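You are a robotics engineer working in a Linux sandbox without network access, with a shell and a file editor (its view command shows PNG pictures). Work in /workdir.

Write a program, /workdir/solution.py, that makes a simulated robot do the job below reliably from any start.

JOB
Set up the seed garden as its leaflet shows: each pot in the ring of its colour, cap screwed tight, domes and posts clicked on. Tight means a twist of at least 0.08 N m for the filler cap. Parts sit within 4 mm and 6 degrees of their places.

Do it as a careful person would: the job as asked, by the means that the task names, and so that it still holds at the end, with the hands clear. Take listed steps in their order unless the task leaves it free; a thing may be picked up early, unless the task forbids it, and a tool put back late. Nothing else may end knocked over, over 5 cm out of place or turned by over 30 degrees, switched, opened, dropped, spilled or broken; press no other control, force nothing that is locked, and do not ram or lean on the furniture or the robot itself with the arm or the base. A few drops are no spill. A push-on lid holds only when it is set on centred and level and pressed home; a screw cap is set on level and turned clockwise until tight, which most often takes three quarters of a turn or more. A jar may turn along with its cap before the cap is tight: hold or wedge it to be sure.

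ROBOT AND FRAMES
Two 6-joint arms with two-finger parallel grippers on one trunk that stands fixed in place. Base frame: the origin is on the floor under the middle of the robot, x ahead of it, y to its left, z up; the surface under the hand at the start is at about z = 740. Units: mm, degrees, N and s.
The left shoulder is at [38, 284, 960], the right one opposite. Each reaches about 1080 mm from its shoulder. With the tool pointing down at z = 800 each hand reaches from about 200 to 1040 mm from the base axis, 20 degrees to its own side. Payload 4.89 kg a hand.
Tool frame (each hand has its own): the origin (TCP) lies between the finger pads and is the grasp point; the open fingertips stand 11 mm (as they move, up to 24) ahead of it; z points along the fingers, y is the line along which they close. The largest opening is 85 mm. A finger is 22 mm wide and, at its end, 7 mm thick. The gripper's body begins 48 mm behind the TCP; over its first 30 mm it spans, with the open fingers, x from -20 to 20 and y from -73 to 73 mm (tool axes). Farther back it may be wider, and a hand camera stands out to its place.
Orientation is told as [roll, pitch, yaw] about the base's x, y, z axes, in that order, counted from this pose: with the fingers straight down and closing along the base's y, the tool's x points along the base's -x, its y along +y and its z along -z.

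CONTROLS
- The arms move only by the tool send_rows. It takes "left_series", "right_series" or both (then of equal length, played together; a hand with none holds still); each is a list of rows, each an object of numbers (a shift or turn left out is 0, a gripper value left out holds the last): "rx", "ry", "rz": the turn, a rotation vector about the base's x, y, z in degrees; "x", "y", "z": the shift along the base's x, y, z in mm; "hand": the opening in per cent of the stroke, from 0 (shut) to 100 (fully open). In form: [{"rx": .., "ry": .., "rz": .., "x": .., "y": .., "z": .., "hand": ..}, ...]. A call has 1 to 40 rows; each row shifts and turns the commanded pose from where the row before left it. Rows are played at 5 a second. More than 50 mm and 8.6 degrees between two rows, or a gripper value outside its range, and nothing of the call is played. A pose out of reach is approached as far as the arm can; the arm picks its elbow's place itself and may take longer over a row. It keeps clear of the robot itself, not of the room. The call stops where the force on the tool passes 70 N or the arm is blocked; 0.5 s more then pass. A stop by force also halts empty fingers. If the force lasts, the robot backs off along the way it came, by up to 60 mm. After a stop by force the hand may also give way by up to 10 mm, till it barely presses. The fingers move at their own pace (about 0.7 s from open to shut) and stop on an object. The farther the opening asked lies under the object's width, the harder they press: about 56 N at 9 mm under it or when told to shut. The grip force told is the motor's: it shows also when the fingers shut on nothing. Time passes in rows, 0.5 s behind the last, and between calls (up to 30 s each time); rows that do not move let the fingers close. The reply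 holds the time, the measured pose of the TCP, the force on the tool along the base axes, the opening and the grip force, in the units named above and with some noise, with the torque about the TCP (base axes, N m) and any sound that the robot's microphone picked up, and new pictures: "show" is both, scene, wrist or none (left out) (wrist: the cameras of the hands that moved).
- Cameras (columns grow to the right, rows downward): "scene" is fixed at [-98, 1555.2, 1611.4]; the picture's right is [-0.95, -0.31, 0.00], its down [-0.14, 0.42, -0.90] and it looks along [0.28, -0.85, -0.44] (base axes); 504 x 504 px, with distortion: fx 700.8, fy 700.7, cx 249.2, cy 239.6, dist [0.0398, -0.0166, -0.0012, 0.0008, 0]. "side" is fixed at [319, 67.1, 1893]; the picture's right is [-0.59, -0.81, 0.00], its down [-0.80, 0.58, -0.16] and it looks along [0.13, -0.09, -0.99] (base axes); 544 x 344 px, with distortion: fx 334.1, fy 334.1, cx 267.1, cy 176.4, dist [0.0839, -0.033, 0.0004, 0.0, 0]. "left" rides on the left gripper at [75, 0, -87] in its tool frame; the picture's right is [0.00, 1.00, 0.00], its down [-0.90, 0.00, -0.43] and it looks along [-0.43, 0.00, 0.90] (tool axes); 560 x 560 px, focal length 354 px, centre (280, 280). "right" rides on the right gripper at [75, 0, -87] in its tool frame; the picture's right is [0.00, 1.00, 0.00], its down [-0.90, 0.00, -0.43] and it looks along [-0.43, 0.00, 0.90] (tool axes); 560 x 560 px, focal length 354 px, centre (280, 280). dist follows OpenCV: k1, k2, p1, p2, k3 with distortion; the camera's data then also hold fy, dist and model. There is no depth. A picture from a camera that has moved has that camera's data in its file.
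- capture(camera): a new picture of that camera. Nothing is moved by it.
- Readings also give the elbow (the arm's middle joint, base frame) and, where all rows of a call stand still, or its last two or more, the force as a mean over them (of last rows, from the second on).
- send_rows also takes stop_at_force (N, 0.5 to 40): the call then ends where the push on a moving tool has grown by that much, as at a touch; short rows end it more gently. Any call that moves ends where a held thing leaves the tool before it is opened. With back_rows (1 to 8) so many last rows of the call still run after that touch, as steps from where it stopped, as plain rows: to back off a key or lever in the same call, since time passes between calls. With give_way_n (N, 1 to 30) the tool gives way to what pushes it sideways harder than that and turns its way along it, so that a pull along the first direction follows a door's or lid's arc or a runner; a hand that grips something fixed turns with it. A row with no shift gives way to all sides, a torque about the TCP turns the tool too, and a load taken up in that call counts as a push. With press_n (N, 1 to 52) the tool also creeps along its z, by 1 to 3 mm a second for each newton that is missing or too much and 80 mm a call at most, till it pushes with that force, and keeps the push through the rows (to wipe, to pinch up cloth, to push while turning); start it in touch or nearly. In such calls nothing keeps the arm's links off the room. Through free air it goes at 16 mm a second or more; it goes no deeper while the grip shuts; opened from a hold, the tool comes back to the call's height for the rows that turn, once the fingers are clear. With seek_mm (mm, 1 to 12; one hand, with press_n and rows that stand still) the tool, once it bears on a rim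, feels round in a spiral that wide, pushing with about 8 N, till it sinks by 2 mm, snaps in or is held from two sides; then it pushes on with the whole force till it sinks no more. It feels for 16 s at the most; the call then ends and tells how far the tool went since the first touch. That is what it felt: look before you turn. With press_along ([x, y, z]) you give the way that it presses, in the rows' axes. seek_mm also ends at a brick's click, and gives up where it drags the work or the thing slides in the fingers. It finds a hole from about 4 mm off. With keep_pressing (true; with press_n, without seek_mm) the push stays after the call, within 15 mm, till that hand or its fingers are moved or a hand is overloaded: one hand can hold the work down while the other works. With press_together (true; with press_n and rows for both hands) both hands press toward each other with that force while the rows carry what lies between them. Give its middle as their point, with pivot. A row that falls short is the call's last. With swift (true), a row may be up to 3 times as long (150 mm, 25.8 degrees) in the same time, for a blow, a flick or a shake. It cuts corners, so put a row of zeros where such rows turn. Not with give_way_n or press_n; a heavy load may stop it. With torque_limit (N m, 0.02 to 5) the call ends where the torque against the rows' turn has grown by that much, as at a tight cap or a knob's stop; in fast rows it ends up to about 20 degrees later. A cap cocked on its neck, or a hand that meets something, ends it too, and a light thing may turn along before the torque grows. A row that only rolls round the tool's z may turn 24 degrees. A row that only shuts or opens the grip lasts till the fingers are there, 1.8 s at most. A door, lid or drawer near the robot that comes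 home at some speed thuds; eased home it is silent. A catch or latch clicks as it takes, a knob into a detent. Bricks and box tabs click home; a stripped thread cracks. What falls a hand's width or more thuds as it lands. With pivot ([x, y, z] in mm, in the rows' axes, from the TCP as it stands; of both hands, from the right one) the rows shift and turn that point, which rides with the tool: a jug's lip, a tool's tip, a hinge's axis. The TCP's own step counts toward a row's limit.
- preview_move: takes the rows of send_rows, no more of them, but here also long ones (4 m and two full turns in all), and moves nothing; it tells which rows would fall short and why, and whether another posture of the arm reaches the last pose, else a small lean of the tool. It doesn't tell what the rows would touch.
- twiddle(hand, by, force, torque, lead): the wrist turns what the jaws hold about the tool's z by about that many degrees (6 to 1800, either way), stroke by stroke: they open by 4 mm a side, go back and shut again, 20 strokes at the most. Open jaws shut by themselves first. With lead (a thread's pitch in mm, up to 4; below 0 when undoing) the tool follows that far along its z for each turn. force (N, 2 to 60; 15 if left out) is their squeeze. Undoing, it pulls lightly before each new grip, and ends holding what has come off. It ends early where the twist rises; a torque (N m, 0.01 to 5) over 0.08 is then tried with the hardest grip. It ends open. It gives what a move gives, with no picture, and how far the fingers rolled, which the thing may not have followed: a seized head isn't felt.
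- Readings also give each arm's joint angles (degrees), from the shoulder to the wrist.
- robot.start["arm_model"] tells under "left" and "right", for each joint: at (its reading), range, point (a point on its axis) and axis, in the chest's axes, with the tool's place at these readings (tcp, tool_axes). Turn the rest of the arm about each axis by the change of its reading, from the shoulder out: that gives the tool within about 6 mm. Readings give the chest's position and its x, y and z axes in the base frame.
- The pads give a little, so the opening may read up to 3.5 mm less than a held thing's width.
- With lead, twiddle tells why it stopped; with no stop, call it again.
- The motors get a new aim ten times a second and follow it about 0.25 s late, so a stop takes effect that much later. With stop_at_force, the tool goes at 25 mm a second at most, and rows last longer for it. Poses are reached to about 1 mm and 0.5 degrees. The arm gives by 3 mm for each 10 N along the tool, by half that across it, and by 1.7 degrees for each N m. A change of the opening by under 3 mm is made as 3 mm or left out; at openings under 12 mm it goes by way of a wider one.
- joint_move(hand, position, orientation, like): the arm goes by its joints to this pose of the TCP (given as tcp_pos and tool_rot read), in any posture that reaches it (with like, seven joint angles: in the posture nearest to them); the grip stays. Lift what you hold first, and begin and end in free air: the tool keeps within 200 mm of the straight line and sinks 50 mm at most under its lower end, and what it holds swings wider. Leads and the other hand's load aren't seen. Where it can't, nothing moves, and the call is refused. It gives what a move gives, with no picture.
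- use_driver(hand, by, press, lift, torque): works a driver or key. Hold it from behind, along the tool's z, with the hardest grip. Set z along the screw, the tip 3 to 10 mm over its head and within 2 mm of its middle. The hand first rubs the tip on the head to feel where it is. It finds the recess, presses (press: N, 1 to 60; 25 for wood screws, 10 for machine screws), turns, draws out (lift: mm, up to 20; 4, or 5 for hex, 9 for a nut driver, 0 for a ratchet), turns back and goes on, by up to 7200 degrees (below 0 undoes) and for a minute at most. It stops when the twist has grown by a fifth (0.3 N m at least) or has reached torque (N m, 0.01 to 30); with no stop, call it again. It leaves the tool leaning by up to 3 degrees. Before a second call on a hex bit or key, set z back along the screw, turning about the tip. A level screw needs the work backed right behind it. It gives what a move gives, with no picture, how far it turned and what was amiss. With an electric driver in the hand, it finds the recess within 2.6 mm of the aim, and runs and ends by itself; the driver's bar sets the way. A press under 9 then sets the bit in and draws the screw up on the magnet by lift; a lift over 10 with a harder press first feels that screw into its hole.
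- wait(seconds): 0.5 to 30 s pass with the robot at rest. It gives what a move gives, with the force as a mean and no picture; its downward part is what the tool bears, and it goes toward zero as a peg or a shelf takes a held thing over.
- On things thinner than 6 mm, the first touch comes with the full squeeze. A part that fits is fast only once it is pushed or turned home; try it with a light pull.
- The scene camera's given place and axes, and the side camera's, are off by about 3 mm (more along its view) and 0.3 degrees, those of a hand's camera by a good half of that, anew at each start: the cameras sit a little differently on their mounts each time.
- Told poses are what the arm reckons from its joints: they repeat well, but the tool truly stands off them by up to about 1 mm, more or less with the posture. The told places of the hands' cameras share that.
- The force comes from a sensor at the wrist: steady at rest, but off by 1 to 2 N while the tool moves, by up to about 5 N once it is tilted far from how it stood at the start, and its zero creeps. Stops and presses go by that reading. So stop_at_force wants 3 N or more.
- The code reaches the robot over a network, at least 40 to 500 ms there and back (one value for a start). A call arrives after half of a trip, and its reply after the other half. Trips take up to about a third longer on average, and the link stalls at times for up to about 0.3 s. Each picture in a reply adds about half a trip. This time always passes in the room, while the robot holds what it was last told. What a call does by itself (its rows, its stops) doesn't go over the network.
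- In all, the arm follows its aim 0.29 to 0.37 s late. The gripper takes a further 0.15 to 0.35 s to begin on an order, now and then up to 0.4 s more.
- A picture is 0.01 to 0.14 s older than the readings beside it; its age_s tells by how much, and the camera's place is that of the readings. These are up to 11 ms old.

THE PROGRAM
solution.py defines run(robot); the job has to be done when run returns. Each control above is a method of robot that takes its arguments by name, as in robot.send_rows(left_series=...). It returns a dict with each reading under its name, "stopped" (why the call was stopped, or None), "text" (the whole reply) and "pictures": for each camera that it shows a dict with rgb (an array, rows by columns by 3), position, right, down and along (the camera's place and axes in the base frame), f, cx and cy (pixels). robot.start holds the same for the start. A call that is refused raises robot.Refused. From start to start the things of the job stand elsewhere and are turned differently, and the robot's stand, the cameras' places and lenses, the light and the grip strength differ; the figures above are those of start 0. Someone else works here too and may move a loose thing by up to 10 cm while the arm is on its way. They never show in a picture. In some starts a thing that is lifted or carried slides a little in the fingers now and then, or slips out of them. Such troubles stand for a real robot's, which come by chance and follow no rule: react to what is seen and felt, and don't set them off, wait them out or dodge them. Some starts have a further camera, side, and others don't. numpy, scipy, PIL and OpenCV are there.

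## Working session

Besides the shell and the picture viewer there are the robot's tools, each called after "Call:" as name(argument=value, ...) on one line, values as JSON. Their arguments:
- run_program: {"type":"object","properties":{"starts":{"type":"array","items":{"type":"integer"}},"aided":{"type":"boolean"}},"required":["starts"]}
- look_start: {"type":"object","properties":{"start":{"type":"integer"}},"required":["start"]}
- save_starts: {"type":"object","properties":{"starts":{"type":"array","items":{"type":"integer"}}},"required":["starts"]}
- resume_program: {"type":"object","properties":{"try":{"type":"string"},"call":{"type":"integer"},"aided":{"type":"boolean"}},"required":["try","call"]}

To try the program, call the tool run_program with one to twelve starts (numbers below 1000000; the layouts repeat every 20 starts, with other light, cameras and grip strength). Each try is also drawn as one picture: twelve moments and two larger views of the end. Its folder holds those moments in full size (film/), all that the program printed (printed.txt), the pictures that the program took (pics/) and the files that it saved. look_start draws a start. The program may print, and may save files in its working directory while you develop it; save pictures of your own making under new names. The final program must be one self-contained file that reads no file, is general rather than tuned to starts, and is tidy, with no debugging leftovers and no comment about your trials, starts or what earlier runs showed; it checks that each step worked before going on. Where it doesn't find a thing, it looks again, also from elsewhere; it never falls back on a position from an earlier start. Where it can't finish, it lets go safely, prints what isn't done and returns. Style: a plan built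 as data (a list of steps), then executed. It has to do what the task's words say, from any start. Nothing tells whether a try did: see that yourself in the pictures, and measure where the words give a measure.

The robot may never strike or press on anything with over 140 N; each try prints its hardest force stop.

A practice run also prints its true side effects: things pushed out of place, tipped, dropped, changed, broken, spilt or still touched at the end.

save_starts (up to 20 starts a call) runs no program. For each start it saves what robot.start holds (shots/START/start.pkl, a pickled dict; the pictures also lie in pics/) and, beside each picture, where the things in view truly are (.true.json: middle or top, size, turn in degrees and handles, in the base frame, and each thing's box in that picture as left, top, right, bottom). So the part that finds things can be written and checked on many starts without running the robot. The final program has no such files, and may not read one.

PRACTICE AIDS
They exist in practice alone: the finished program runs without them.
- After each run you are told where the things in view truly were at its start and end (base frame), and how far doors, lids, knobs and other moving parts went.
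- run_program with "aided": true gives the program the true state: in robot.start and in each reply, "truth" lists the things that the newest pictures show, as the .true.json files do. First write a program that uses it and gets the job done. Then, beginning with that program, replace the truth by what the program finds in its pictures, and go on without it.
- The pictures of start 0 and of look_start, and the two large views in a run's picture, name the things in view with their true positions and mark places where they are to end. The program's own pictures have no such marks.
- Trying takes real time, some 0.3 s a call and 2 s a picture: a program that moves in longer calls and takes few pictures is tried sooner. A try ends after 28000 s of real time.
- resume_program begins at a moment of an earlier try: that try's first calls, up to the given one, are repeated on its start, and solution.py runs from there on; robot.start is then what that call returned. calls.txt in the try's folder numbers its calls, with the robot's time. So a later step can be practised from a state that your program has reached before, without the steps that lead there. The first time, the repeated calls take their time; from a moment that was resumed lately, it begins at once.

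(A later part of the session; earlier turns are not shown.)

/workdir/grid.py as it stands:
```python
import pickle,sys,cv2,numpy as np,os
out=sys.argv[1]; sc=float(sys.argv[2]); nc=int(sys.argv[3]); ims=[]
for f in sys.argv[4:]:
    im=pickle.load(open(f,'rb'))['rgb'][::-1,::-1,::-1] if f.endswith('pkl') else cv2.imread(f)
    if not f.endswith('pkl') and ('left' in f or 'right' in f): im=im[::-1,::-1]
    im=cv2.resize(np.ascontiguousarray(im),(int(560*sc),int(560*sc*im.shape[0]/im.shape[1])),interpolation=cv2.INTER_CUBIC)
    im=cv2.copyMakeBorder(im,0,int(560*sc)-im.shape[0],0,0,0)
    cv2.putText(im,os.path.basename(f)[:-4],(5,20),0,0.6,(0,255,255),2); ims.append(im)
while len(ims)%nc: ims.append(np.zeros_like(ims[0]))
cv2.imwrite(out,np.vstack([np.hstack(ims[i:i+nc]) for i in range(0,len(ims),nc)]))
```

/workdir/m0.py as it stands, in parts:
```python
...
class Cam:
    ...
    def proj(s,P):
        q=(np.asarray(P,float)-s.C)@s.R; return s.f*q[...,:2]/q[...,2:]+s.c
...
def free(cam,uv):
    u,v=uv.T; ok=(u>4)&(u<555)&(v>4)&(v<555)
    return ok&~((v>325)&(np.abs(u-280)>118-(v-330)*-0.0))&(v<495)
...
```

Call:
run_program(starts=[0], aided=true)

```text
start 0: the program ran to its end; ended at 86 s after 71 calls; force stops 0; side effects: none; picture: runs/005_start0/film.png
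truly, at the start (base frame, mm): garden tank middle [525.0, 91.0, 787.0], turned -90.0 degrees; level float middle [581.0, 319.0, 790.0], turned -90.0 degrees; grow deck middle [466.0, 436.0, 765.0], turned 0.0 degrees; green net pot middle [501.0, -144.0, 780.0], turned -90.0 degrees; seed sponge middle [349.0, -213.0, 783.0], turned -90.0 degrees; purple net pot middle [349.0, -143.0, 780.0], turned -90.0 degrees; seed sponge middle [425.0, -213.0, 783.0], turned -90.0 degrees; yellow net pot middle [577.0, -144.0, 780.0], turned -90.0 degrees; seed sponge middle [501.0, -214.0, 783.0], turned -90.0 degrees; orange net pot middle [425.0, -143.0, 780.0], turned -90.0 degrees; seed sponge middle [577.0, -214.0, 783.0], turned -90.0 degrees; lamp bar middle [375.0, 92.0, 757.0], turned -90.0 degrees; filler cap middle [361.0, 320.0, 758.0], turned -90.0 degrees; sprouting dome middle [349.0, -283.0, 765.0], turned -90.0 degrees; sprouting dome middle [425.0, -283.0, 765.0], turned -90.0 degrees; sprouting dome middle [501.0, -284.0, 765.0], turned -90.0 degrees
truly, at the end (base frame, mm): garden tank middle [525.0, 91.0, 787.0], turned -90.0 degrees; level float middle [581.0, 319.0, 790.0], turned -90.0 degrees; grow deck middle [466.0, 436.0, 765.0], turned 0.0 degrees; green net pot middle [501.0, -144.0, 780.0], turned -90.0 degrees; seed sponge middle [349.0, -213.0, 783.0], turned -90.0 degrees; purple net pot middle [349.0, -143.0, 780.0], turned -90.0 degrees; seed sponge middle [425.0, -213.0, 783.0], turned -90.0 degrees; yellow net pot middle [577.0, -144.0, 780.0], turned -90.0 degrees; seed sponge middle [501.0, -214.0, 783.0], turned -90.0 degrees; orange net pot middle [425.0, -143.0, 780.0], turned -90.0 degrees; seed sponge middle [577.0, -214.0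, 783.0], turned -90.0 degrees; lamp bar middle [375.0, 92.0, 757.0], turned -90.0 degrees; filler cap middle [361.0, 320.0, 758.0], turned -90.0 degrees; sprouting dome middle [349.0, -283.0, 765.0], turned -90.0 degrees; sprouting dome middle [425.0, -283.0, 765.0], turned -90.0 degrees; sprouting dome middle [501.0, -284.0, 765.0], turned -90.0 degrees
89.9] [17.4, 13.4, 0.0, 95.9, 109.3, 89.9, -72.5]
z 11 [561.9, 121.4, 1001.6] [-0.1, -0.1, -89.9] [17.4, 13.4, 0.0, 95.9, 109.3, 89.9, -72.5]
rx 0 [561.9, 121.4, 1001.6] [-0.1, -0.1, -89.9] [17.4, 13.4, 0.0, 95.9, 109.3, 89.9, -72.5]
rx 1 [561.9, 121.4, 1001.6] [-0.1, -0.1, -89.9] [17.4, 13.4, 0.0, 95.9, 109.3, 89.9, -72.5]
rx 2 [561.9, 121.4, 1001.6] [-0.1, -0.1, -89.9] [17.4, 13.4, 0.0, 95.9, 109.3, 89.9, -72.5]
rx 3 [561.8, 121.8, 1001.7] [-0.2, 0.4, -89.9] [17.6, 13.6, 0.0, 95.6, 108.9, 90.3, -72.3]
rx 4 [561.9, 121.8, 1001.7] [-0.2, 0.4, -89.9] [17.6, 13.6, 0.0, 95.6, 108.9, 90.3, -72.4]
rx 5 [561.9, 121.8, 1001.7] [-0.2, 0.4, -89.9] [17.6, 13.6, 0.0, 95.6, 108.9, 90.3, -72.4]
rx 6 [561.9, 121.8, 1001.7] [-0.2, 0.4, -89.9] [17.6, 13.6, 0.0, 95.6, 108.9, 90.3, -72.4]
rx 7 [561.9, 121.8, 1001.7] [-0.2, 0.4, -89.9] [17.6, 13.6, 0.0, 95.6, 108.9, 90.3, -72.4]
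rx 8 [561.9, 121.8, 1001.7] [-0.2, 0.4, -89.9] [17.6, 13.6, 0.0, 95.6, 108.9, 90.3, -72.4]
rx 9 [561.9, 121.7, 1001.7] [0.1, 1.0, -89.9] [17.9, 13.6, 0.0, 95.6, 109.0, 91.0, -72.0]
rx 10 [561.8, 121.7, 1001.7] [0.1, 1.0, -89.9] [17.9, 13.6, 0.0, 95.6, 109.0, 91.0, -72.0]
rx 11 [561.8, 121.7, 1001.7] [0.1, 1.0, -89.9] [17.9, 13.6, 0.0, 95.6, 109.0, 91.0, -72.0]
rx 12 [561.8, 121.6, 1001.7] [0.1, 1.0, -89.9] [17.9, 13.6, 0.0, 95.6, 109.0, 91.0, -72.0]
rx 13 [561.8, 121.7, 1001.7] [0.1, 1.0, -89.9] [17.9, 13.6, 0.0, 95.6, 109.0, 91.0, -72.0]
rz 0 [561.8, 121.7, 1001.7] [0.1, 1.0, -89.9] [17.9, 13.6, 0.0, 95.6, 109.0, 91.0, -72.0]
rz 1 [561.8, 121.6, 1001.7] [0.1, 1.0, -89.9] [17.9, 13.6, 0.0, 95.6, 109.0, 91.0, -72.0]
rz 2 [561.8, 121.7, 1001.7] [0.1, 1.0, -89.9] [17.9, 13.6, 0.0, 95.6, 109.0, 91.0, -72.0]
rz 3 [561.8, 121.7, 1001.7] [0.1, 1.0, -89.9] [17.9, 13.6, 0.0, 95.6, 109.0, 91.0, -72.0]
rz 4 [561.9, 121.6, 1001.7] [0.1, 1.0, -89.4] [17.9, 13.6, 0.0, 95.6, 109.0, 91.0, -71.5]
rz 5 [561.9, 121.7, 1001.8] [0.1, 1.0, -89.4] [17.9, 13.6, 0.0, 95.6, 109.0, 91.0, -71.5]
rz 6 [561.9, 121.7, 1001.7] [0.1, 1.0, -89.4] [17.9, 13.6, 0.0, 95.6, 109.0, 91.0, -71.5]
rz 7 [561.9, 121.6, 1001.8] [0.1, 1.0, -89.4] [17.9, 13.6, 0.0, 95.6, 109.0, 91.0, -71.5]
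rz 8 [561.9, 121.7, 1001.7] [0.1, 1.0, -89.4] [17.9, 13.6, 0.0, 95.6, 109.0, 91.0, -71.5]
rz 9 [561.8, 121.7, 1001.7] [0.1, 1.0, -89.4] [17.9, 13.6, 0.0, 95.6, 109.0, 91.0, -71.5]
rz 10 [561.9, 121.7, 1001.8] [0.1, 1.0, -89.4] [17.9, 13.6, 0.0, 95.6, 109.0, 91.0, -71.5]
rz 11 [561.9, 121.7, 1001.8] [0.1, 1.0, -88.9] [17.9, 13.6, 0.0, 95.6, 109.0, 91.0, -71.0]
```

```bash
cd /workdir; cut -d']' -f1,2 runs/005_start0/printed.txt | awk '{k=$3 $4 $5 $6 $7 $8; if(k!=p)print; p=k}'
```

```text
left [ 560  120 1000] [ 0.1 -0.2  0.3
x 0 [560.1, 119.9, 1000.3] [-0.1, -0.1, -89.9
x 3 [561.2, 120.3, 1000.3] [-0.1, -0.1, -89.9
x 10 [561.1, 120.3, 1000.3] [-0.1, -0.1, -89.9
x 13 [562.2, 120.5, 1000.2] [-0.1, -0.1, -89.9
y 6 [561.9, 121.5, 1000.5] [-0.1, -0.1, -89.9
y 7 [561.9, 121.4, 1000.4] [-0.1, -0.1, -89.9
y 9 [561.9, 121.4, 1000.5] [-0.1, -0.1, -89.9
y 13 [561.9, 121.4, 1000.4] [-0.1, -0.1, -89.9
z 0 [561.9, 121.4, 1000.5] [-0.1, -0.1, -89.9
z 5 [561.9, 121.4, 1000.4] [-0.1, -0.1, -89.9
z 6 [561.9, 121.4, 1000.5] [-0.1, -0.1, -89.9
z 9 [561.9, 121.4, 1001.6] [-0.1, -0.1, -89.9
rx 3 [561.8, 121.8, 1001.7] [-0.2, 0.4, -89.9
rx 4 [561.9, 121.8, 1001.7] [-0.2, 0.4, -89.9
rx 9 [561.9, 121.7, 1001.7] [0.1, 1.0, -89.9
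rx 10 [561.8, 121.7, 1001.7] [0.1, 1.0, -89.9
rx 12 [561.8, 121.6, 1001.7] [0.1, 1.0, -89.9
rx 13 [561.8, 121.7, 1001.7] [0.1, 1.0, -89.9
rz 1 [561.8, 121.6, 1001.7] [0.1, 1.0, -89.9
rz 2 [561.8, 121.7, 1001.7] [0.1, 1.0, -89.9
rz 4 [561.9, 121.6, 1001.7] [0.1, 1.0, -89.4
rz 5 [561.9, 121.7, 1001.8] [0.1, 1.0, -89.4
rz 6 [561.9, 121.7, 1001.7] [0.1, 1.0, -89.4
rz 7 [561.9, 121.6, 1001.8] [0.1, 1.0, -89.4
rz 8 [561.9, 121.7, 1001.7] [0.1, 1.0, -89.4
rz 9 [561.8, 121.7, 1001.7] [0.1, 1.0, -89.4
rz 10 [561.9, 121.7, 1001.8] [0.1, 1.0, -89.4
rz 11 [561.9, 121.7, 1001.8] [0.1, 1.0, -88.9
```

```bash
cd /workdir
cat > solution.py <<'E'
import numpy as np, cv2, pickle
from scipy.spatial.transform import Rotation as Rot
R0=np.diag([-1.,1,-1])
def Rm(r,p,y): return Rot.from_euler('xyz',[r,p,y],degrees=True).as_matrix()
class B:
    def __init__(s,robot): s.r=robot; s.st=robot.start; s.n=0
    def go(s,h,pos,R,still=2,step=45,**k):
        if len(np.shape(R))==1: R=Rm(*R)
        p=np.array(s.st[h+'_tcp_pos']); Rc=Rm(*s.st[h+'_tool_rot'])
        d=np.array(pos)-p; w=Rot.from_matrix(R@Rc.T).as_rotvec(degrees=True)
        n=int(max(np.linalg.norm(d)/step,np.linalg.norm(w)/8))+1
        row=dict(zip(['x','y','z','rx','ry','rz'],map(float,list(d/n)+list(w/n))))
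        s.st=s.r.send_rows(**{h+'_series':[row]*n+[{'x':0}]*still},**k)
        if np.linalg.norm(np.array(s.st[h+'_tcp_pos'])-pos)>3: print('short',h,pos,s.st['text'])
    def pic(s,h,name):
        r=s.r.capture(camera=h); p=r['pictures'][h]
        p['truth']=r['truth'];p['tcp']=s.st[h+'_tcp_pos']; p['rot']=s.st[h+'_tool_rot']; p['hand']=h; p['w']=s.st[h+'_grip_width']
        pickle.dump(p,open(f'{name}.pkl','wb'))
    def look(s,h,tgt,dist,yaw,pitch,name):
        R=Rm(0,0,yaw)@Rm(0,pitch,0); T=R@R0
        a=np.radians(12); d=T@np.array([-np.sin(a),0,np.cos(a)])
        pos=np.array(tgt)-d*dist-T@np.array([75,0,-87])
        s.go(h,pos,R); s.pic(h,name)
def run(robot):
    b=B(robot); L='left'; R='right'
    t=[t for t in robot.start['truth'] if t['name']=='garden tank'][0]; c=np.array(t['centre'],float); Q=Rm(0,0,t['yaw'])
    def at(u,v,z): return np.r_[c[:2],750]+Q@[u,v,z]
    b.go(R,[520,-420,1100],[0,0,0])
    b.look(L,[520,120,750],470,0,8,'high')
    b.look(L,at(-270,-55,0),420,0,8,'lz')
    D=at(-345,-55,10)
    b.look(L,D,330,90,0,'c0');b.look(L,D,300,0,15,'c1');b.look(L,D,330,-90,-20,'c2');b.look(L,D,330,-140,0,'c3')
    b.look(L,at(-228,-55,150),200,-90,-15,'posts')
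    b.look(L,at(0,-40,40),340,0,5,'mid')
    b.go(L,[480,450,1080],[0,0,0])
    b.look(R,at(300,-55,0),420,0,8,'rz')
    b.look(R,at(305,-55,50),220,90,0,'rc')
    b.look(R,at(100,-20,50),260,90,-10,'rt')
E
```

```text
(no output)
```

Call:
run_program(starts=[21,22,23,24,32,34], aided=true)

```text
start 21: the program ran to its end; ended at 44 s after 24 calls; force stops 0; side effects: none; picture: runs/006_start21/film.png
truly, at the start (base frame, mm): garden tank middle [485.0, 52.0, 787.0], turned -92.0 degrees; level float middle [546.0, 279.0, 790.0], turned -92.0 degrees; grow deck middle [435.0, 399.0, 765.0], turned -2.0 degrees; green net pot middle [456.0, -182.0, 780.0], turned -92.0 degrees; seed sponge middle [302.0, -247.0, 783.0], turned -92.0 degrees; purple net pot middle [304.0, -177.0, 780.0], turned -92.0 degrees; seed sponge middle [378.0, -250.0, 783.0], turned -92.0 degrees; yellow net pot middle [532.0, -184.0, 780.0], turned -92.0 degrees; seed sponge middle [454.0, -252.0, 783.0], turned -92.0 degrees; orange net pot middle [380.0, -180.0, 780.0], turned -92.0 degrees; seed sponge middle [530.0, -254.0, 783.0], turned -92.0 degrees; lamp bar middle [335.0, 57.0, 757.0], turned -92.0 degrees; filler cap middle [326.0, 285.0, 758.0], turned -92.0 degrees; sprouting dome middle [300.0, -317.0, 765.0], turned -92.0 degrees; sprouting dome middle [376.0, -319.0, 765.0], turned -92.0 degrees; sprouting dome middle [452.0, -322.0, 765.0], turned -92.0 degrees
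truly, at the end (base frame, mm): garden tank middle [485.0, 52.0, 787.0], turned -92.0 degrees; level float middle [546.0, 279.0, 790.0], turned -92.0 degrees; grow deck middle [435.0, 399.0, 765.0], turned -2.0 degrees; green net pot middle [456.0, -182.0, 780.0], turned -92.0 degrees; seed sponge middle [302.0, -247.0, 783.0], turned -92.0 degrees; purple net pot middle [304.0, -177.0, 780.0], turned -92.0 degrees; seed sponge middle [378.0, -250.0, 783.0], turned -92.0 degrees; yellow net pot middle [532.0, -184.0, 780.0], turned -92.0 degrees; seed sponge middle [454.0, -252.0, 783.0], turned -92.0 degrees; orange net pot middle [380.0, -180.0, 780.0], turned -92.0 degrees; seed sponge middle [530.0, -254.0, 783.0], turned -92.0 degrees; lamp bar middle [335.0, 57.0, 757.0], turned -92.0 degrees; filler cap middle [326.0, 285.0, 758.0], turned -92.0 degrees; sprouting dome middle [300.0, -317.0, 765.0], turned -92.0 degrees; sprouting dome middle [376.0, -319.0, 765.0], turned -92.0 degrees; sprouting dome middle [452.0, -322.0, 765.0], turned -92.0 degrees

start 22: the program ran to its end; ended at 47 s after 24 calls; force stops 0; side effects: none; picture: runs/006_start22/film.png
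truly, at the start (base frame, mm): garden tank middle [486.0, 29.0, 787.0], turned -90.0 degrees; level float middle [543.0, 256.0, 790.0], turned -90.0 degrees; grow deck middle [429.0, 374.0, 765.0], turned 0.0 degrees; green net pot middle [462.0, -206.0, 780.0], turned -90.0 degrees; seed sponge middle [310.0, -275.0, 783.0], turned -90.0 degrees; purple net pot middle [310.0, -205.0, 780.0], turned -90.0 degrees; seed sponge middle [386.0, -275.0, 783.0], turned -90.0 degrees; yellow net pot middle [538.0, -207.0, 780.0], turned -90.0 degrees; seed sponge middle [462.0, -276.0, 783.0], turned -90.0 degrees; orange net pot middle [386.0, -205.0, 780.0], turned -90.0 degrees; seed sponge middle [538.0, -277.0, 783.0], turned -90.0 degrees; lamp bar middle [336.0, 30.0, 757.0], turned -90.0 degrees; filler cap middle [323.0, 258.0, 758.0], turned -90.0 degrees; sprouting dome middle [309.0, -345.0, 765.0], turned -90.0 degrees; sprouting dome middle [385.0, -345.0, 765.0], turned -90.0 degrees; sprouting dome middle [461.0, -346.0, 765.0], turned -90.0 degrees
truly, at the end (base frame, mm): garden tank middle [486.0, 29.0, 787.0], turned -90.0 degrees; level float middle [543.0, 256.0, 790.0], turned -90.0 degrees; grow deck middle [429.0, 374.0, 765.0], turned 0.0 degrees; green net pot middle [462.0, -206.0, 780.0], turned -90.0 degrees; seed sponge middle [310.0, -275.0, 783.0], turned -90.0 degrees; purple net pot middle [310.0, -205.0, 780.0], turned -90.0 degrees; seed sponge middle [386.0, -275.0, 783.0], turned -90.0 degrees; yellow net pot middle [538.0, -207.0, 780.0], turned -90.0 degrees; seed sponge middle [462.0, -276.0, 783.0], turned -90.0 degrees; orange net pot middle [386.0, -205.0, 780.0], turned -90.0 degrees; seed sponge middle [538.0, -277.0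, 783.0], turned -90.0 degrees; lamp bar middle [336.0, 30.0, 757.0], turned -90.0 degrees; filler cap middle [323.0, 258.0, 758.0], turned -90.0 degrees; sprouting dome middle [309.0, -345.0, 765.0], turned -90.0 degrees; sprouting dome middle [385.0, -345.0, 765.0], turned -90.0 degrees; sprouting dome middle [461.0, -346.0, 765.0], turned -90.0 degrees

start 23: the program ran to its end; ended at 38 s after 24 calls; force stops 0; side effects: none; picture: runs/006_start23/film.png
truly, at the start (base frame, mm): garden tank middle [520.0, 144.0, 787.0], turned -87.0 degrees; level float middle [564.0, 374.0, 790.0], turned -87.0 degrees; grow deck middle [444.0, 486.0, 765.0], turned 3.0 degrees; green net pot middle [508.0, -92.0, 780.0], turned -87.0 degrees; seed sponge middle [359.0, -168.0, 783.0], turned -87.0 degrees; purple net pot middle [356.0, -99.0, 780.0], turned -87.0 degrees; seed sponge middle [435.0, -165.0, 783.0], turned -87.0 degrees; yellow net pot middle [584.0, -88.0, 780.0], turned -87.0 degrees; seed sponge middle [511.0, -162.0, 783.0], turned -87.0 degrees; orange net pot middle [432.0, -95.0, 780.0], turned -87.0 degrees; seed sponge middle [587.0, -158.0, 783.0], turned -87.0 degrees; lamp bar middle [370.0, 137.0, 757.0], turned -87.0 degrees; filler cap middle [345.0, 364.0, 758.0], turned -87.0 degrees; sprouting dome middle [363.0, -238.0, 765.0], turned -87.0 degrees; sprouting dome middle [438.0, -235.0, 765.0], turned -87.0 degrees; sprouting dome middle [514.0, -232.0, 765.0], turned -87.0 degrees
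truly, at the end (base frame, mm): garden tank middle [520.0, 144.0, 787.0], turned -87.0 degrees; level float middle [564.0, 374.0, 790.0], turned -87.0 degrees; grow deck middle [444.0, 486.0, 765.0], turned 3.0 degrees; green net pot middle [508.0, -92.0, 780.0], turned -87.0 degrees; seed sponge middle [359.0, -168.0, 783.0], turned -87.0 degrees; purple net pot middle [356.0, -99.0, 780.0], turned -87.0 degrees; seed sponge middle [435.0, -165.0, 783.0], turned -87.0 degrees; yellow net pot middle [584.0, -88.0, 780.0], turned -87.0 degrees; seed sponge middle [511.0, -162.0, 783.0], turned -87.0 degrees; orange net pot middle [432.0, -95.0, 780.0], turned -87.0 degrees; seed sponge middle [587.0, -158.0, 783.0], turned -87.0 degrees; lamp bar middle [370.0, 137.0, 757.0], turned -87.0 degrees; filler cap middle [345.0, 364.0, 758.0], turned -87.0 degrees; sprouting dome middle [363.0, -238.0, 765.0], turned -87.0 degrees; sprouting dome middle [438.0, -235.0, 765.0], turned -87.0 degrees; sprouting dome middle [514.0, -232.0, 765.0], turned -87.0 degrees

start 24: the program ran to its end; ended at 37 s after 24 calls; force stops 0; side effects: none; picture: runs/006_start24/film.png
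truly, at the start (base frame, mm): garden tank middle [514.0, 44.0, 787.0], turned -89.0 degrees; level float middle [566.0, 273.0, 790.0], turned -89.0 degrees; grow deck middle [450.0, 388.0, 765.0], turned 1.0 degrees; green net pot middle [495.0, -191.0, 780.0], turned -89.0 degrees; seed sponge middle [344.0, -263.0, 783.0], turned -89.0 degrees; purple net pot middle [343.0, -193.0, 780.0], turned -89.0 degrees; seed sponge middle [420.0, -262.0, 783.0], turned -89.0 degrees; yellow net pot middle [571.0, -190.0, 780.0], turned -89.0 degrees; seed sponge middle [496.0, -261.0, 783.0], turned -89.0 degrees; orange net pot middle [419.0, -192.0, 780.0], turned -89.0 degrees; seed sponge middle [572.0, -260.0, 783.0], turned -89.0 degrees; lamp bar middle [364.0, 42.0, 757.0], turned -89.0 degrees; filler cap middle [346.0, 270.0, 758.0], turned -89.0 degrees; sprouting dome middle [345.0, -333.0, 765.0], turned -89.0 degrees; sprouting dome middle [421.0, -332.0, 765.0], turned -89.0 degrees; sprouting dome middle [497.0, -331.0, 765.0], turned -89.0 degrees
truly, at the end (base frame, mm): garden tank middle [514.0, 44.0, 787.0], turned -89.0 degrees; level float middle [566.0, 273.0, 790.0], turned -89.0 degrees; grow deck middle [450.0, 388.0, 765.0], turned 1.0 degrees; green net pot middle [495.0, -191.0, 780.0], turned -89.0 degrees; seed sponge middle [344.0, -263.0, 783.0], turned -89.0 degrees; purple net pot middle [343.0, -193.0, 780.0], turned -89.0 degrees; seed sponge middle [420.0, -262.0, 783.0], turned -89.0 degrees; yellow net pot middle [571.0, -190.0, 780.0], turned -89.0 degrees; seed sponge middle [496.0, -261.0, 783.0], turned -89.0 degrees; orange net pot middle [419.0, -192.0, 780.0], turned -89.0 degrees; seed sponge middle [572.0, -260.0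, 783.0], turned -89.0 degrees; lamp bar middle [364.0, 42.0, 757.0], turned -89.0 degrees; filler cap middle [346.0, 270.0, 758.0], turned -89.0 degrees; sprouting dome middle [345.0, -333.0, 765.0], turned -89.0 degrees; sprouting dome middle [421.0, -332.0, 765.0], turned -89.0 degrees; sprouting dome middle [497.0, -331.0, 765.0], turned -89.0 degrees

start 32: the program ran to its end; ended at 45 s after 24 calls; force stops 0; side effects: none; picture: runs/006_start32/film.png
truly, at the start (base frame, mm): garden tank middle [726.0, 69.0, 787.0], turned -92.0 degrees; level float middle [788.0, 295.0, 790.0], turned -92.0 degrees; grow deck middle [676.0, 415.0, 765.0], turned -2.0 degrees; green net pot middle [697.0, -165.0, 780.0], turned -92.0 degrees; seed sponge middle [543.0, -231.0, 783.0], turned -92.0 degrees; purple net pot middle [545.0, -161.0, 780.0], turned -92.0 degrees; seed sponge middle [619.0, -233.0, 783.0], turned -92.0 degrees; yellow net pot middle [773.0, -168.0, 780.0], turned -92.0 degrees; seed sponge middle [695.0, -235.0, 783.0], turned -92.0 degrees; orange net pot middle [621.0, -163.0, 780.0], turned -92.0 degrees; seed sponge middle [771.0, -238.0, 783.0], turned -92.0 degrees; lamp bar middle [576.0, 73.0, 757.0], turned -92.0 degrees; filler cap middle [568.0, 302.0, 758.0], turned -92.0 degrees; sprouting dome middle [541.0, -301.0, 765.0], turned -92.0 degrees; sprouting dome middle [617.0, -303.0, 765.0], turned -92.0 degrees; sprouting dome middle [693.0, -305.0, 765.0], turned -92.0 degrees
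truly, at the end (base frame, mm): garden tank middle [726.0, 69.0, 787.0], turned -92.0 degrees; level float middle [788.0, 295.0, 790.0], turned -92.0 degrees; grow deck middle [676.0, 415.0, 765.0], turned -2.0 degrees; green net pot middle [697.0, -165.0, 780.0], turned -92.0 degrees; seed sponge middle [543.0, -231.0, 783.0], turned -92.0 degrees; purple net pot middle [545.0, -161.0, 780.0], turned -92.0 degrees; seed sponge middle [619.0, -233.0, 783.0], turned -92.0 degrees; yellow net pot middle [773.0, -168.0, 780.0], turned -92.0 degrees; seed sponge middle [695.0, -235.0, 783.0], turned -92.0 degrees; orange net pot middle [621.0, -163.0, 780.0], turned -92.0 degrees; seed sponge middle [771.0, -238.0, 783.0], turned -92.0 degrees; lamp bar middle [576.0, 73.0, 757.0], turned -92.0 degrees; filler cap middle [568.0, 302.0, 758.0], turned -92.0 degrees; sprouting dome middle [541.0, -301.0, 765.0], turned -92.0 degrees; sprouting dome middle [617.0, -303.0, 765.0], turned -92.0 degrees; sprouting dome middle [693.0, -305.0, 765.0], turned -92.0 degrees

start 34: the program ran to its end; ended at 41 s after 24 calls; force stops 0; side effects: none; picture: runs/006_start34/film.png
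truly, at the start (base frame, mm): garden tank middle [533.0, 28.0, 787.0], turned -89.0 degrees; level float middle [585.0, 257.0, 790.0], turned -89.0 degrees; grow deck middle [469.0, 373.0, 765.0], turned 1.0 degrees; green net pot middle [513.0, -207.0, 780.0], turned -89.0 degrees; seed sponge middle [362.0, -278.0, 783.0], turned -89.0 degrees; purple net pot middle [361.0, -208.0, 780.0], turned -89.0 degrees; seed sponge middle [438.0, -278.0, 783.0], turned -89.0 degrees; yellow net pot middle [589.0, -206.0, 780.0], turned -89.0 degrees; seed sponge middle [514.0, -277.0, 783.0], turned -89.0 degrees; orange net pot middle [437.0, -208.0, 780.0], turned -89.0 degrees; seed sponge middle [590.0, -276.0, 783.0], turned -89.0 degrees; lamp bar middle [383.0, 27.0, 757.0], turned -89.0 degrees; filler cap middle [365.0, 255.0, 758.0], turned -89.0 degrees; sprouting dome middle [362.0, -348.0, 765.0], turned -89.0 degrees; sprouting dome middle [438.0, -348.0, 765.0], turned -89.0 degrees; sprouting dome middle [514.0, -347.0, 765.0], turned -89.0 degrees
truly, at the end (base frame, mm): garden tank middle [533.0, 28.0, 787.0], turned -89.0 degrees; level float middle [585.0, 257.0, 790.0], turned -89.0 degrees; grow deck middle [469.0, 373.0, 765.0], turned 1.0 degrees; green net pot middle [513.0, -207.0, 780.0], turned -89.0 degrees; seed sponge middle [362.0, -278.0, 783.0], turned -89.0 degrees; purple net pot middle [361.0, -208.0, 780.0], turned -89.0 degrees; seed sponge middle [438.0, -278.0, 783.0], turned -89.0 degrees; yellow net pot middle [589.0, -206.0, 780.0], turned -89.0 degrees; seed sponge middle [514.0, -277.0, 783.0], turned -89.0 degrees; orange net pot middle [437.0, -208.0, 780.0], turned -89.0 degrees; seed sponge middle [590.0, -276.0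, 783.0], turned -89.0 degrees; lamp bar middle [383.0, 27.0, 757.0], turned -89.0 degrees; filler cap middle [365.0, 255.0, 758.0], turned -89.0 degrees; sprouting dome middle [362.0, -348.0, 765.0], turned -89.0 degrees; sprouting dome middle [438.0, -348.0, 765.0], turned -89.0 degrees; sprouting dome middle [514.0, -347.0, 765.0], turned -89.0 degrees
```

```bash
cd /workdir; cat runs/006_*/printed.txt | head; python3 grid.py v/a.png 0.7 5 $(for s in 21 22 32 34; do for n in high lz posts rz rc; do echo runs/006_start$s/$n.pkl; done; done)
```

```text
(no output)
```

View /workdir/v/a.png

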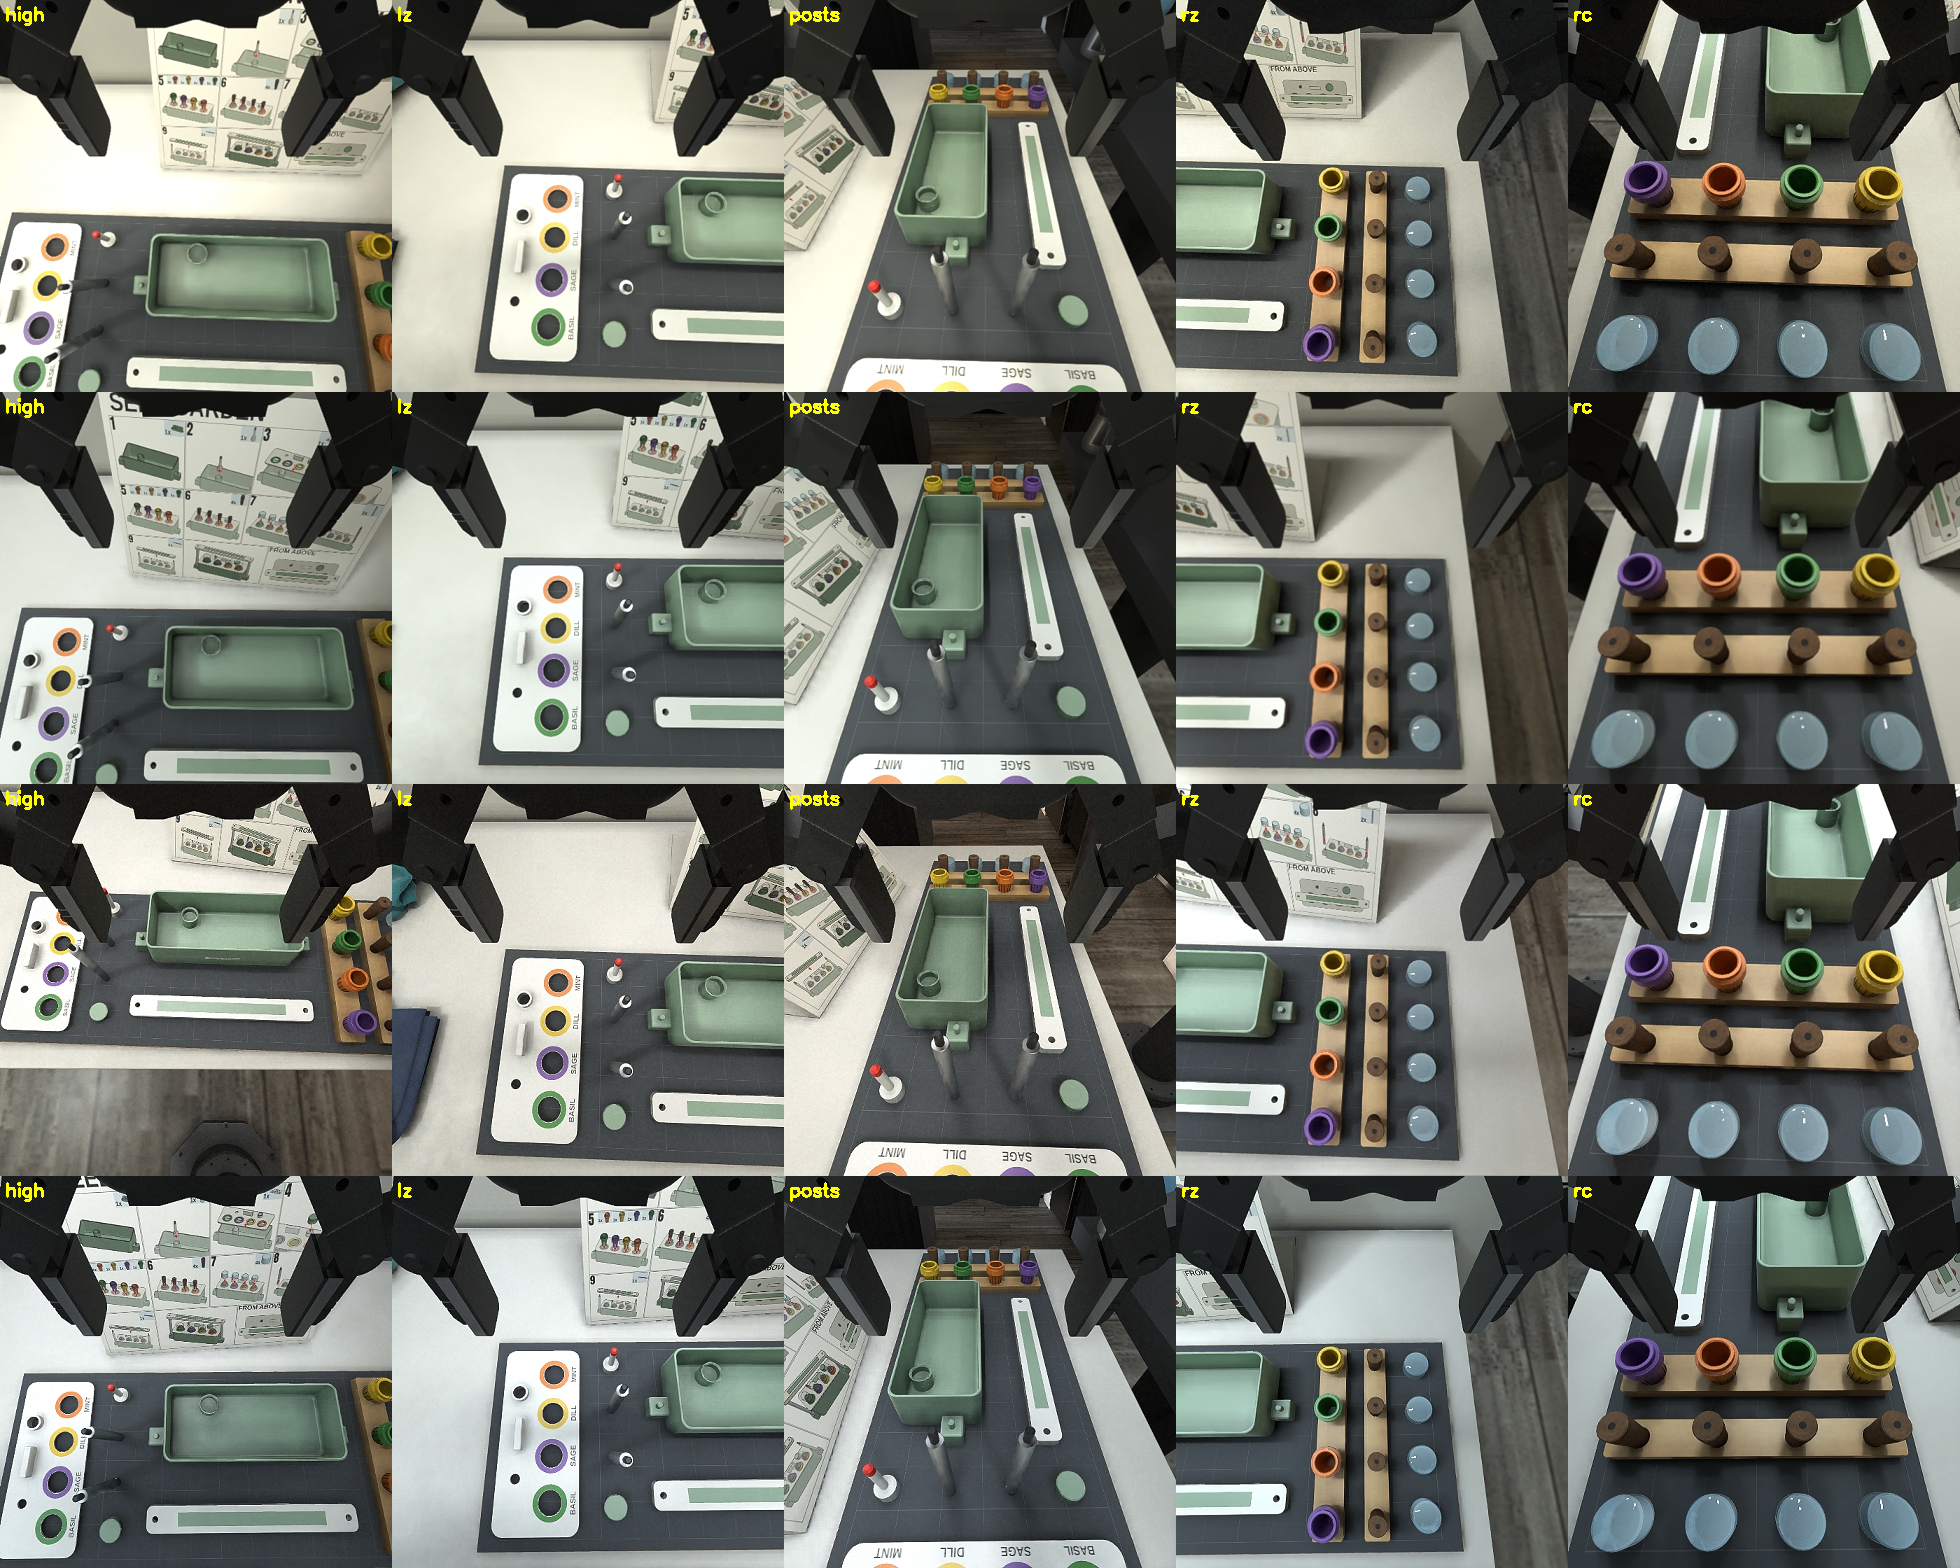

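```bash
cd /workdir; cat > cs.py <<'E'
from m0 import *
import glob
def wb(rgb):
    f=rgb.reshape(-1,3).astype(float); mx=f.max(1); mn=f.min(1)
    ok=(mx<245)&(mx>110)&(mx-mn<0.22*mx); f=f[ok]; f=f[f.sum(1)>=np.percentile(f.sum(1),50)]
    return np.median(f/f.mean(1,keepdims=True),0)
st={}
for d in sorted(glob.glob('runs/006_*')):
    W={}
    for n in ['high','lz','c0','c2','posts','mid','rz','rc','rt']:
        c=Cam(f'{d}/{n}.pkl'); w=wb(c.p['rgb']); W.setdefault(c.hand,[]).append(w)
        t=[t for t in c.p['truth'] if t['name']=='garden tank'][0]; dk=[t for t in c.p['truth'] if t['name']=='grow deck'][0]; pp=[t for t in c.p['truth'] if t['name']=='purple net pot'][0]
        yaw=np.degrees(np.arctan2(dk['centre'][1]-pp['centre'][1],dk['centre'][0]-pp['centre'][0])-np.arctan2(579,117))-90.33
        Q=Rot.from_euler('z',yaw,degrees=True).as_matrix(); o=np.r_[t['centre'][:2],750]
        img=c.img/W[c.hand][0]
        def add(k,pts):
            uv=c.proj(o+np.array(pts,float)@Q.T); uv=uv[free(c,uv)]
            if len(uv):
                col=np.stack([map_coordinates(img[...,i],[uv[:,1],uv[:,0]],order=1) for i in range(3)],-1); st.setdefault(k,[]).extend(col)
        ring=lambda u,v,z,r:[(u+r*np.cos(a),v+r*np.sin(a),z) for a in np.arange(8)*np.pi/4]
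        add('mat',[(u,-100,0) for u in(-100,0,100)]+[(400,-90,0),(-190,-100,0)])
        add('table',[(-480,0,-10),(-300,150,-10),(300,150,-10)])
        if n in('high','mid'): add('tank',[(u,v,3) for u in(-30,30,90) for v in(-10,20)]+[(0,57,40),(60,57,60)])
        add('strip',[(u,-150,14) for u in(-100,0,100)]); add('barwhite',[(u,-150,14) for u in(-135,135)])
        if n in('lz','c0','c2','posts'):
            add('cap',ring(-228,-163,15.5,8)); add('red',[(-228,57,76)])
            for k,v in(('green',-156),('purple',-90),('yellow',-24),('orange',42)): add('ring '+k,ring(-325,v,10.5,21.5))
            add('deck',[(-385,v,10.5) for v in(-170,-100,60)])
        if n in('rz','rc'):
            for k,v in(('purple',-174.5),('orange',-98.5),('green',-22.5),('yellow',53.5)):
                add('pot '+k,ring(235,v,59.5,15)); add('in '+k,ring(235,v,59,6)); add('sponge',ring(305,v,65.5,7)); add('dome',ring(375,v,29,10)); add('wood',[(305,v+38 if v<50 else 15,22)])
    print(d[-2:],{h:(np.round(np.mean(w,0),3).tolist(),np.round(np.std(w,0).max(),3)) for h,w in W.items()})
for k,v in st.items():
    hsv=cv2.cvtColor((np.array(v,np.float32)/255)[None],cv2.COLOR_RGB2HSV)[0]; h=hsv[:,0]
    if k=='red': h=(h+180)%360-180
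    print(f'{k:12s}',len(v),'H',np.percentile(h,[3,50,97]).round(),'S',np.percentile(hsv[:,1],[3,50,97]).round(2),'V',np.percentile(hsv[:,2],[3,50,97]).round(2))
E
python3 cs.py
```

```text
21 {'left': ([1.039, 1.027, 0.934], np.float64(0.006)), 'right': ([1.031, 1.026, 0.942], np.float64(0.004))}
22 {'left': ([1.004, 1.024, 0.972], np.float64(0.006)), 'right': ([1.017, 1.021, 0.961], np.float64(0.006))}
23 {'left': ([0.971, 1.011, 1.018], np.float64(0.004)), 'right': ([0.985, 1.014, 0.999], np.float64(0.003))}
24 {'left': ([1.019, 1.009, 0.971], np.float64(0.004)), 'right': ([1.029, 1.009, 0.962], np.float64(0.001))}
32 {'left': ([1.023, 1.013, 0.964], np.float64(0.002)), 'right': ([0.995, 1.013, 0.992], np.float64(0.006))}
34 {'left': ([0.986, 1.013, 1.002], np.float64(0.004)), 'right': ([0.965, 1.02, 1.015], np.float64(0.001))}
mat          186 H [115. 216. 223.] S [0.06 0.14 0.48] V [0.2  0.33 0.61]
table        79 H [ 25. 220. 337.] S [0.   0.01 0.07] V [0.56 0.9  1.03]
tank         96 H [133. 146. 158.] S [0.11 0.14 0.23] V [0.37 0.62 0.78]
strip        119 H [136. 144. 156.] S [0.11 0.14 0.16] V [0.51 0.66 0.9 ]
barwhite     77 H [151. 217. 330.] S [0.01 0.03 0.06] V [0.66 0.92 1.04]
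cap          192 H [138. 145. 152.] S [0.13 0.14 0.16] V [0.62 0.68 0.81]
red          24 H [1. 2. 3.] S [0.58 0.69 0.76] V [0.64 0.89 1.  ]
ring green   147 H [118. 122. 174.] S [0.05 0.34 0.44] V [0.46 0.62 0.89]
ring purple  149 H [248. 264. 267.] S [0.1  0.36 0.45] V [0.57 0.71 0.92]
ring yellow  148 H [45. 48. 56.] S [0.15 0.5  0.65] V [0.63 0.94 1.01]
ring orange  147 H [19. 24. 26.] S [0.19 0.53 0.69] V [0.69 0.94 1.01]
deck         54 H [209. 223. 356.] S [0.01 0.03 0.11] V [0.87 0.98 1.07]
pot purple   94 H [263. 265. 266.] S [0.38 0.42 0.54] V [0.36 0.66 0.9 ]
in purple    96 H [260. 264. 269.] S [0.59 0.74 0.86] V [0.09 0.14 0.22]
sponge       384 H [24. 26. 27.] S [0.36 0.39 0.42] V [0.32 0.41 0.54]
dome         384 H [203. 205. 209.] S [0.19 0.24 0.27] V [0.48 0.62 0.78]
wood         48 H [31. 33. 35.] S [0.26 0.3  0.33] V [0.67 0.77 1.  ]
pot orange   96 H [20. 22. 31.] S [0.41 0.56 0.73] V [0.57 0.87 1.01]
in orange    96 H [10. 15. 18.] S [0.45 0.98 1.  ] V [0.15 0.24 0.34]
pot green    96 H [118. 124. 129.] S [0.23 0.28 0.51] V [0.28 0.65 0.9 ]
in green     96 H [113. 118. 128.] S [0.29 0.81 0.9 ] V [0.06 0.09 0.14]
pot yellow   94 H [45. 47. 54.] S [0.5  0.62 0.88] V [0.42 0.84 1.  ]
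in yellow    96 H [38. 40. 42.] S [0.97 0.99 1.  ] V [0.17 0.23 0.32]
```

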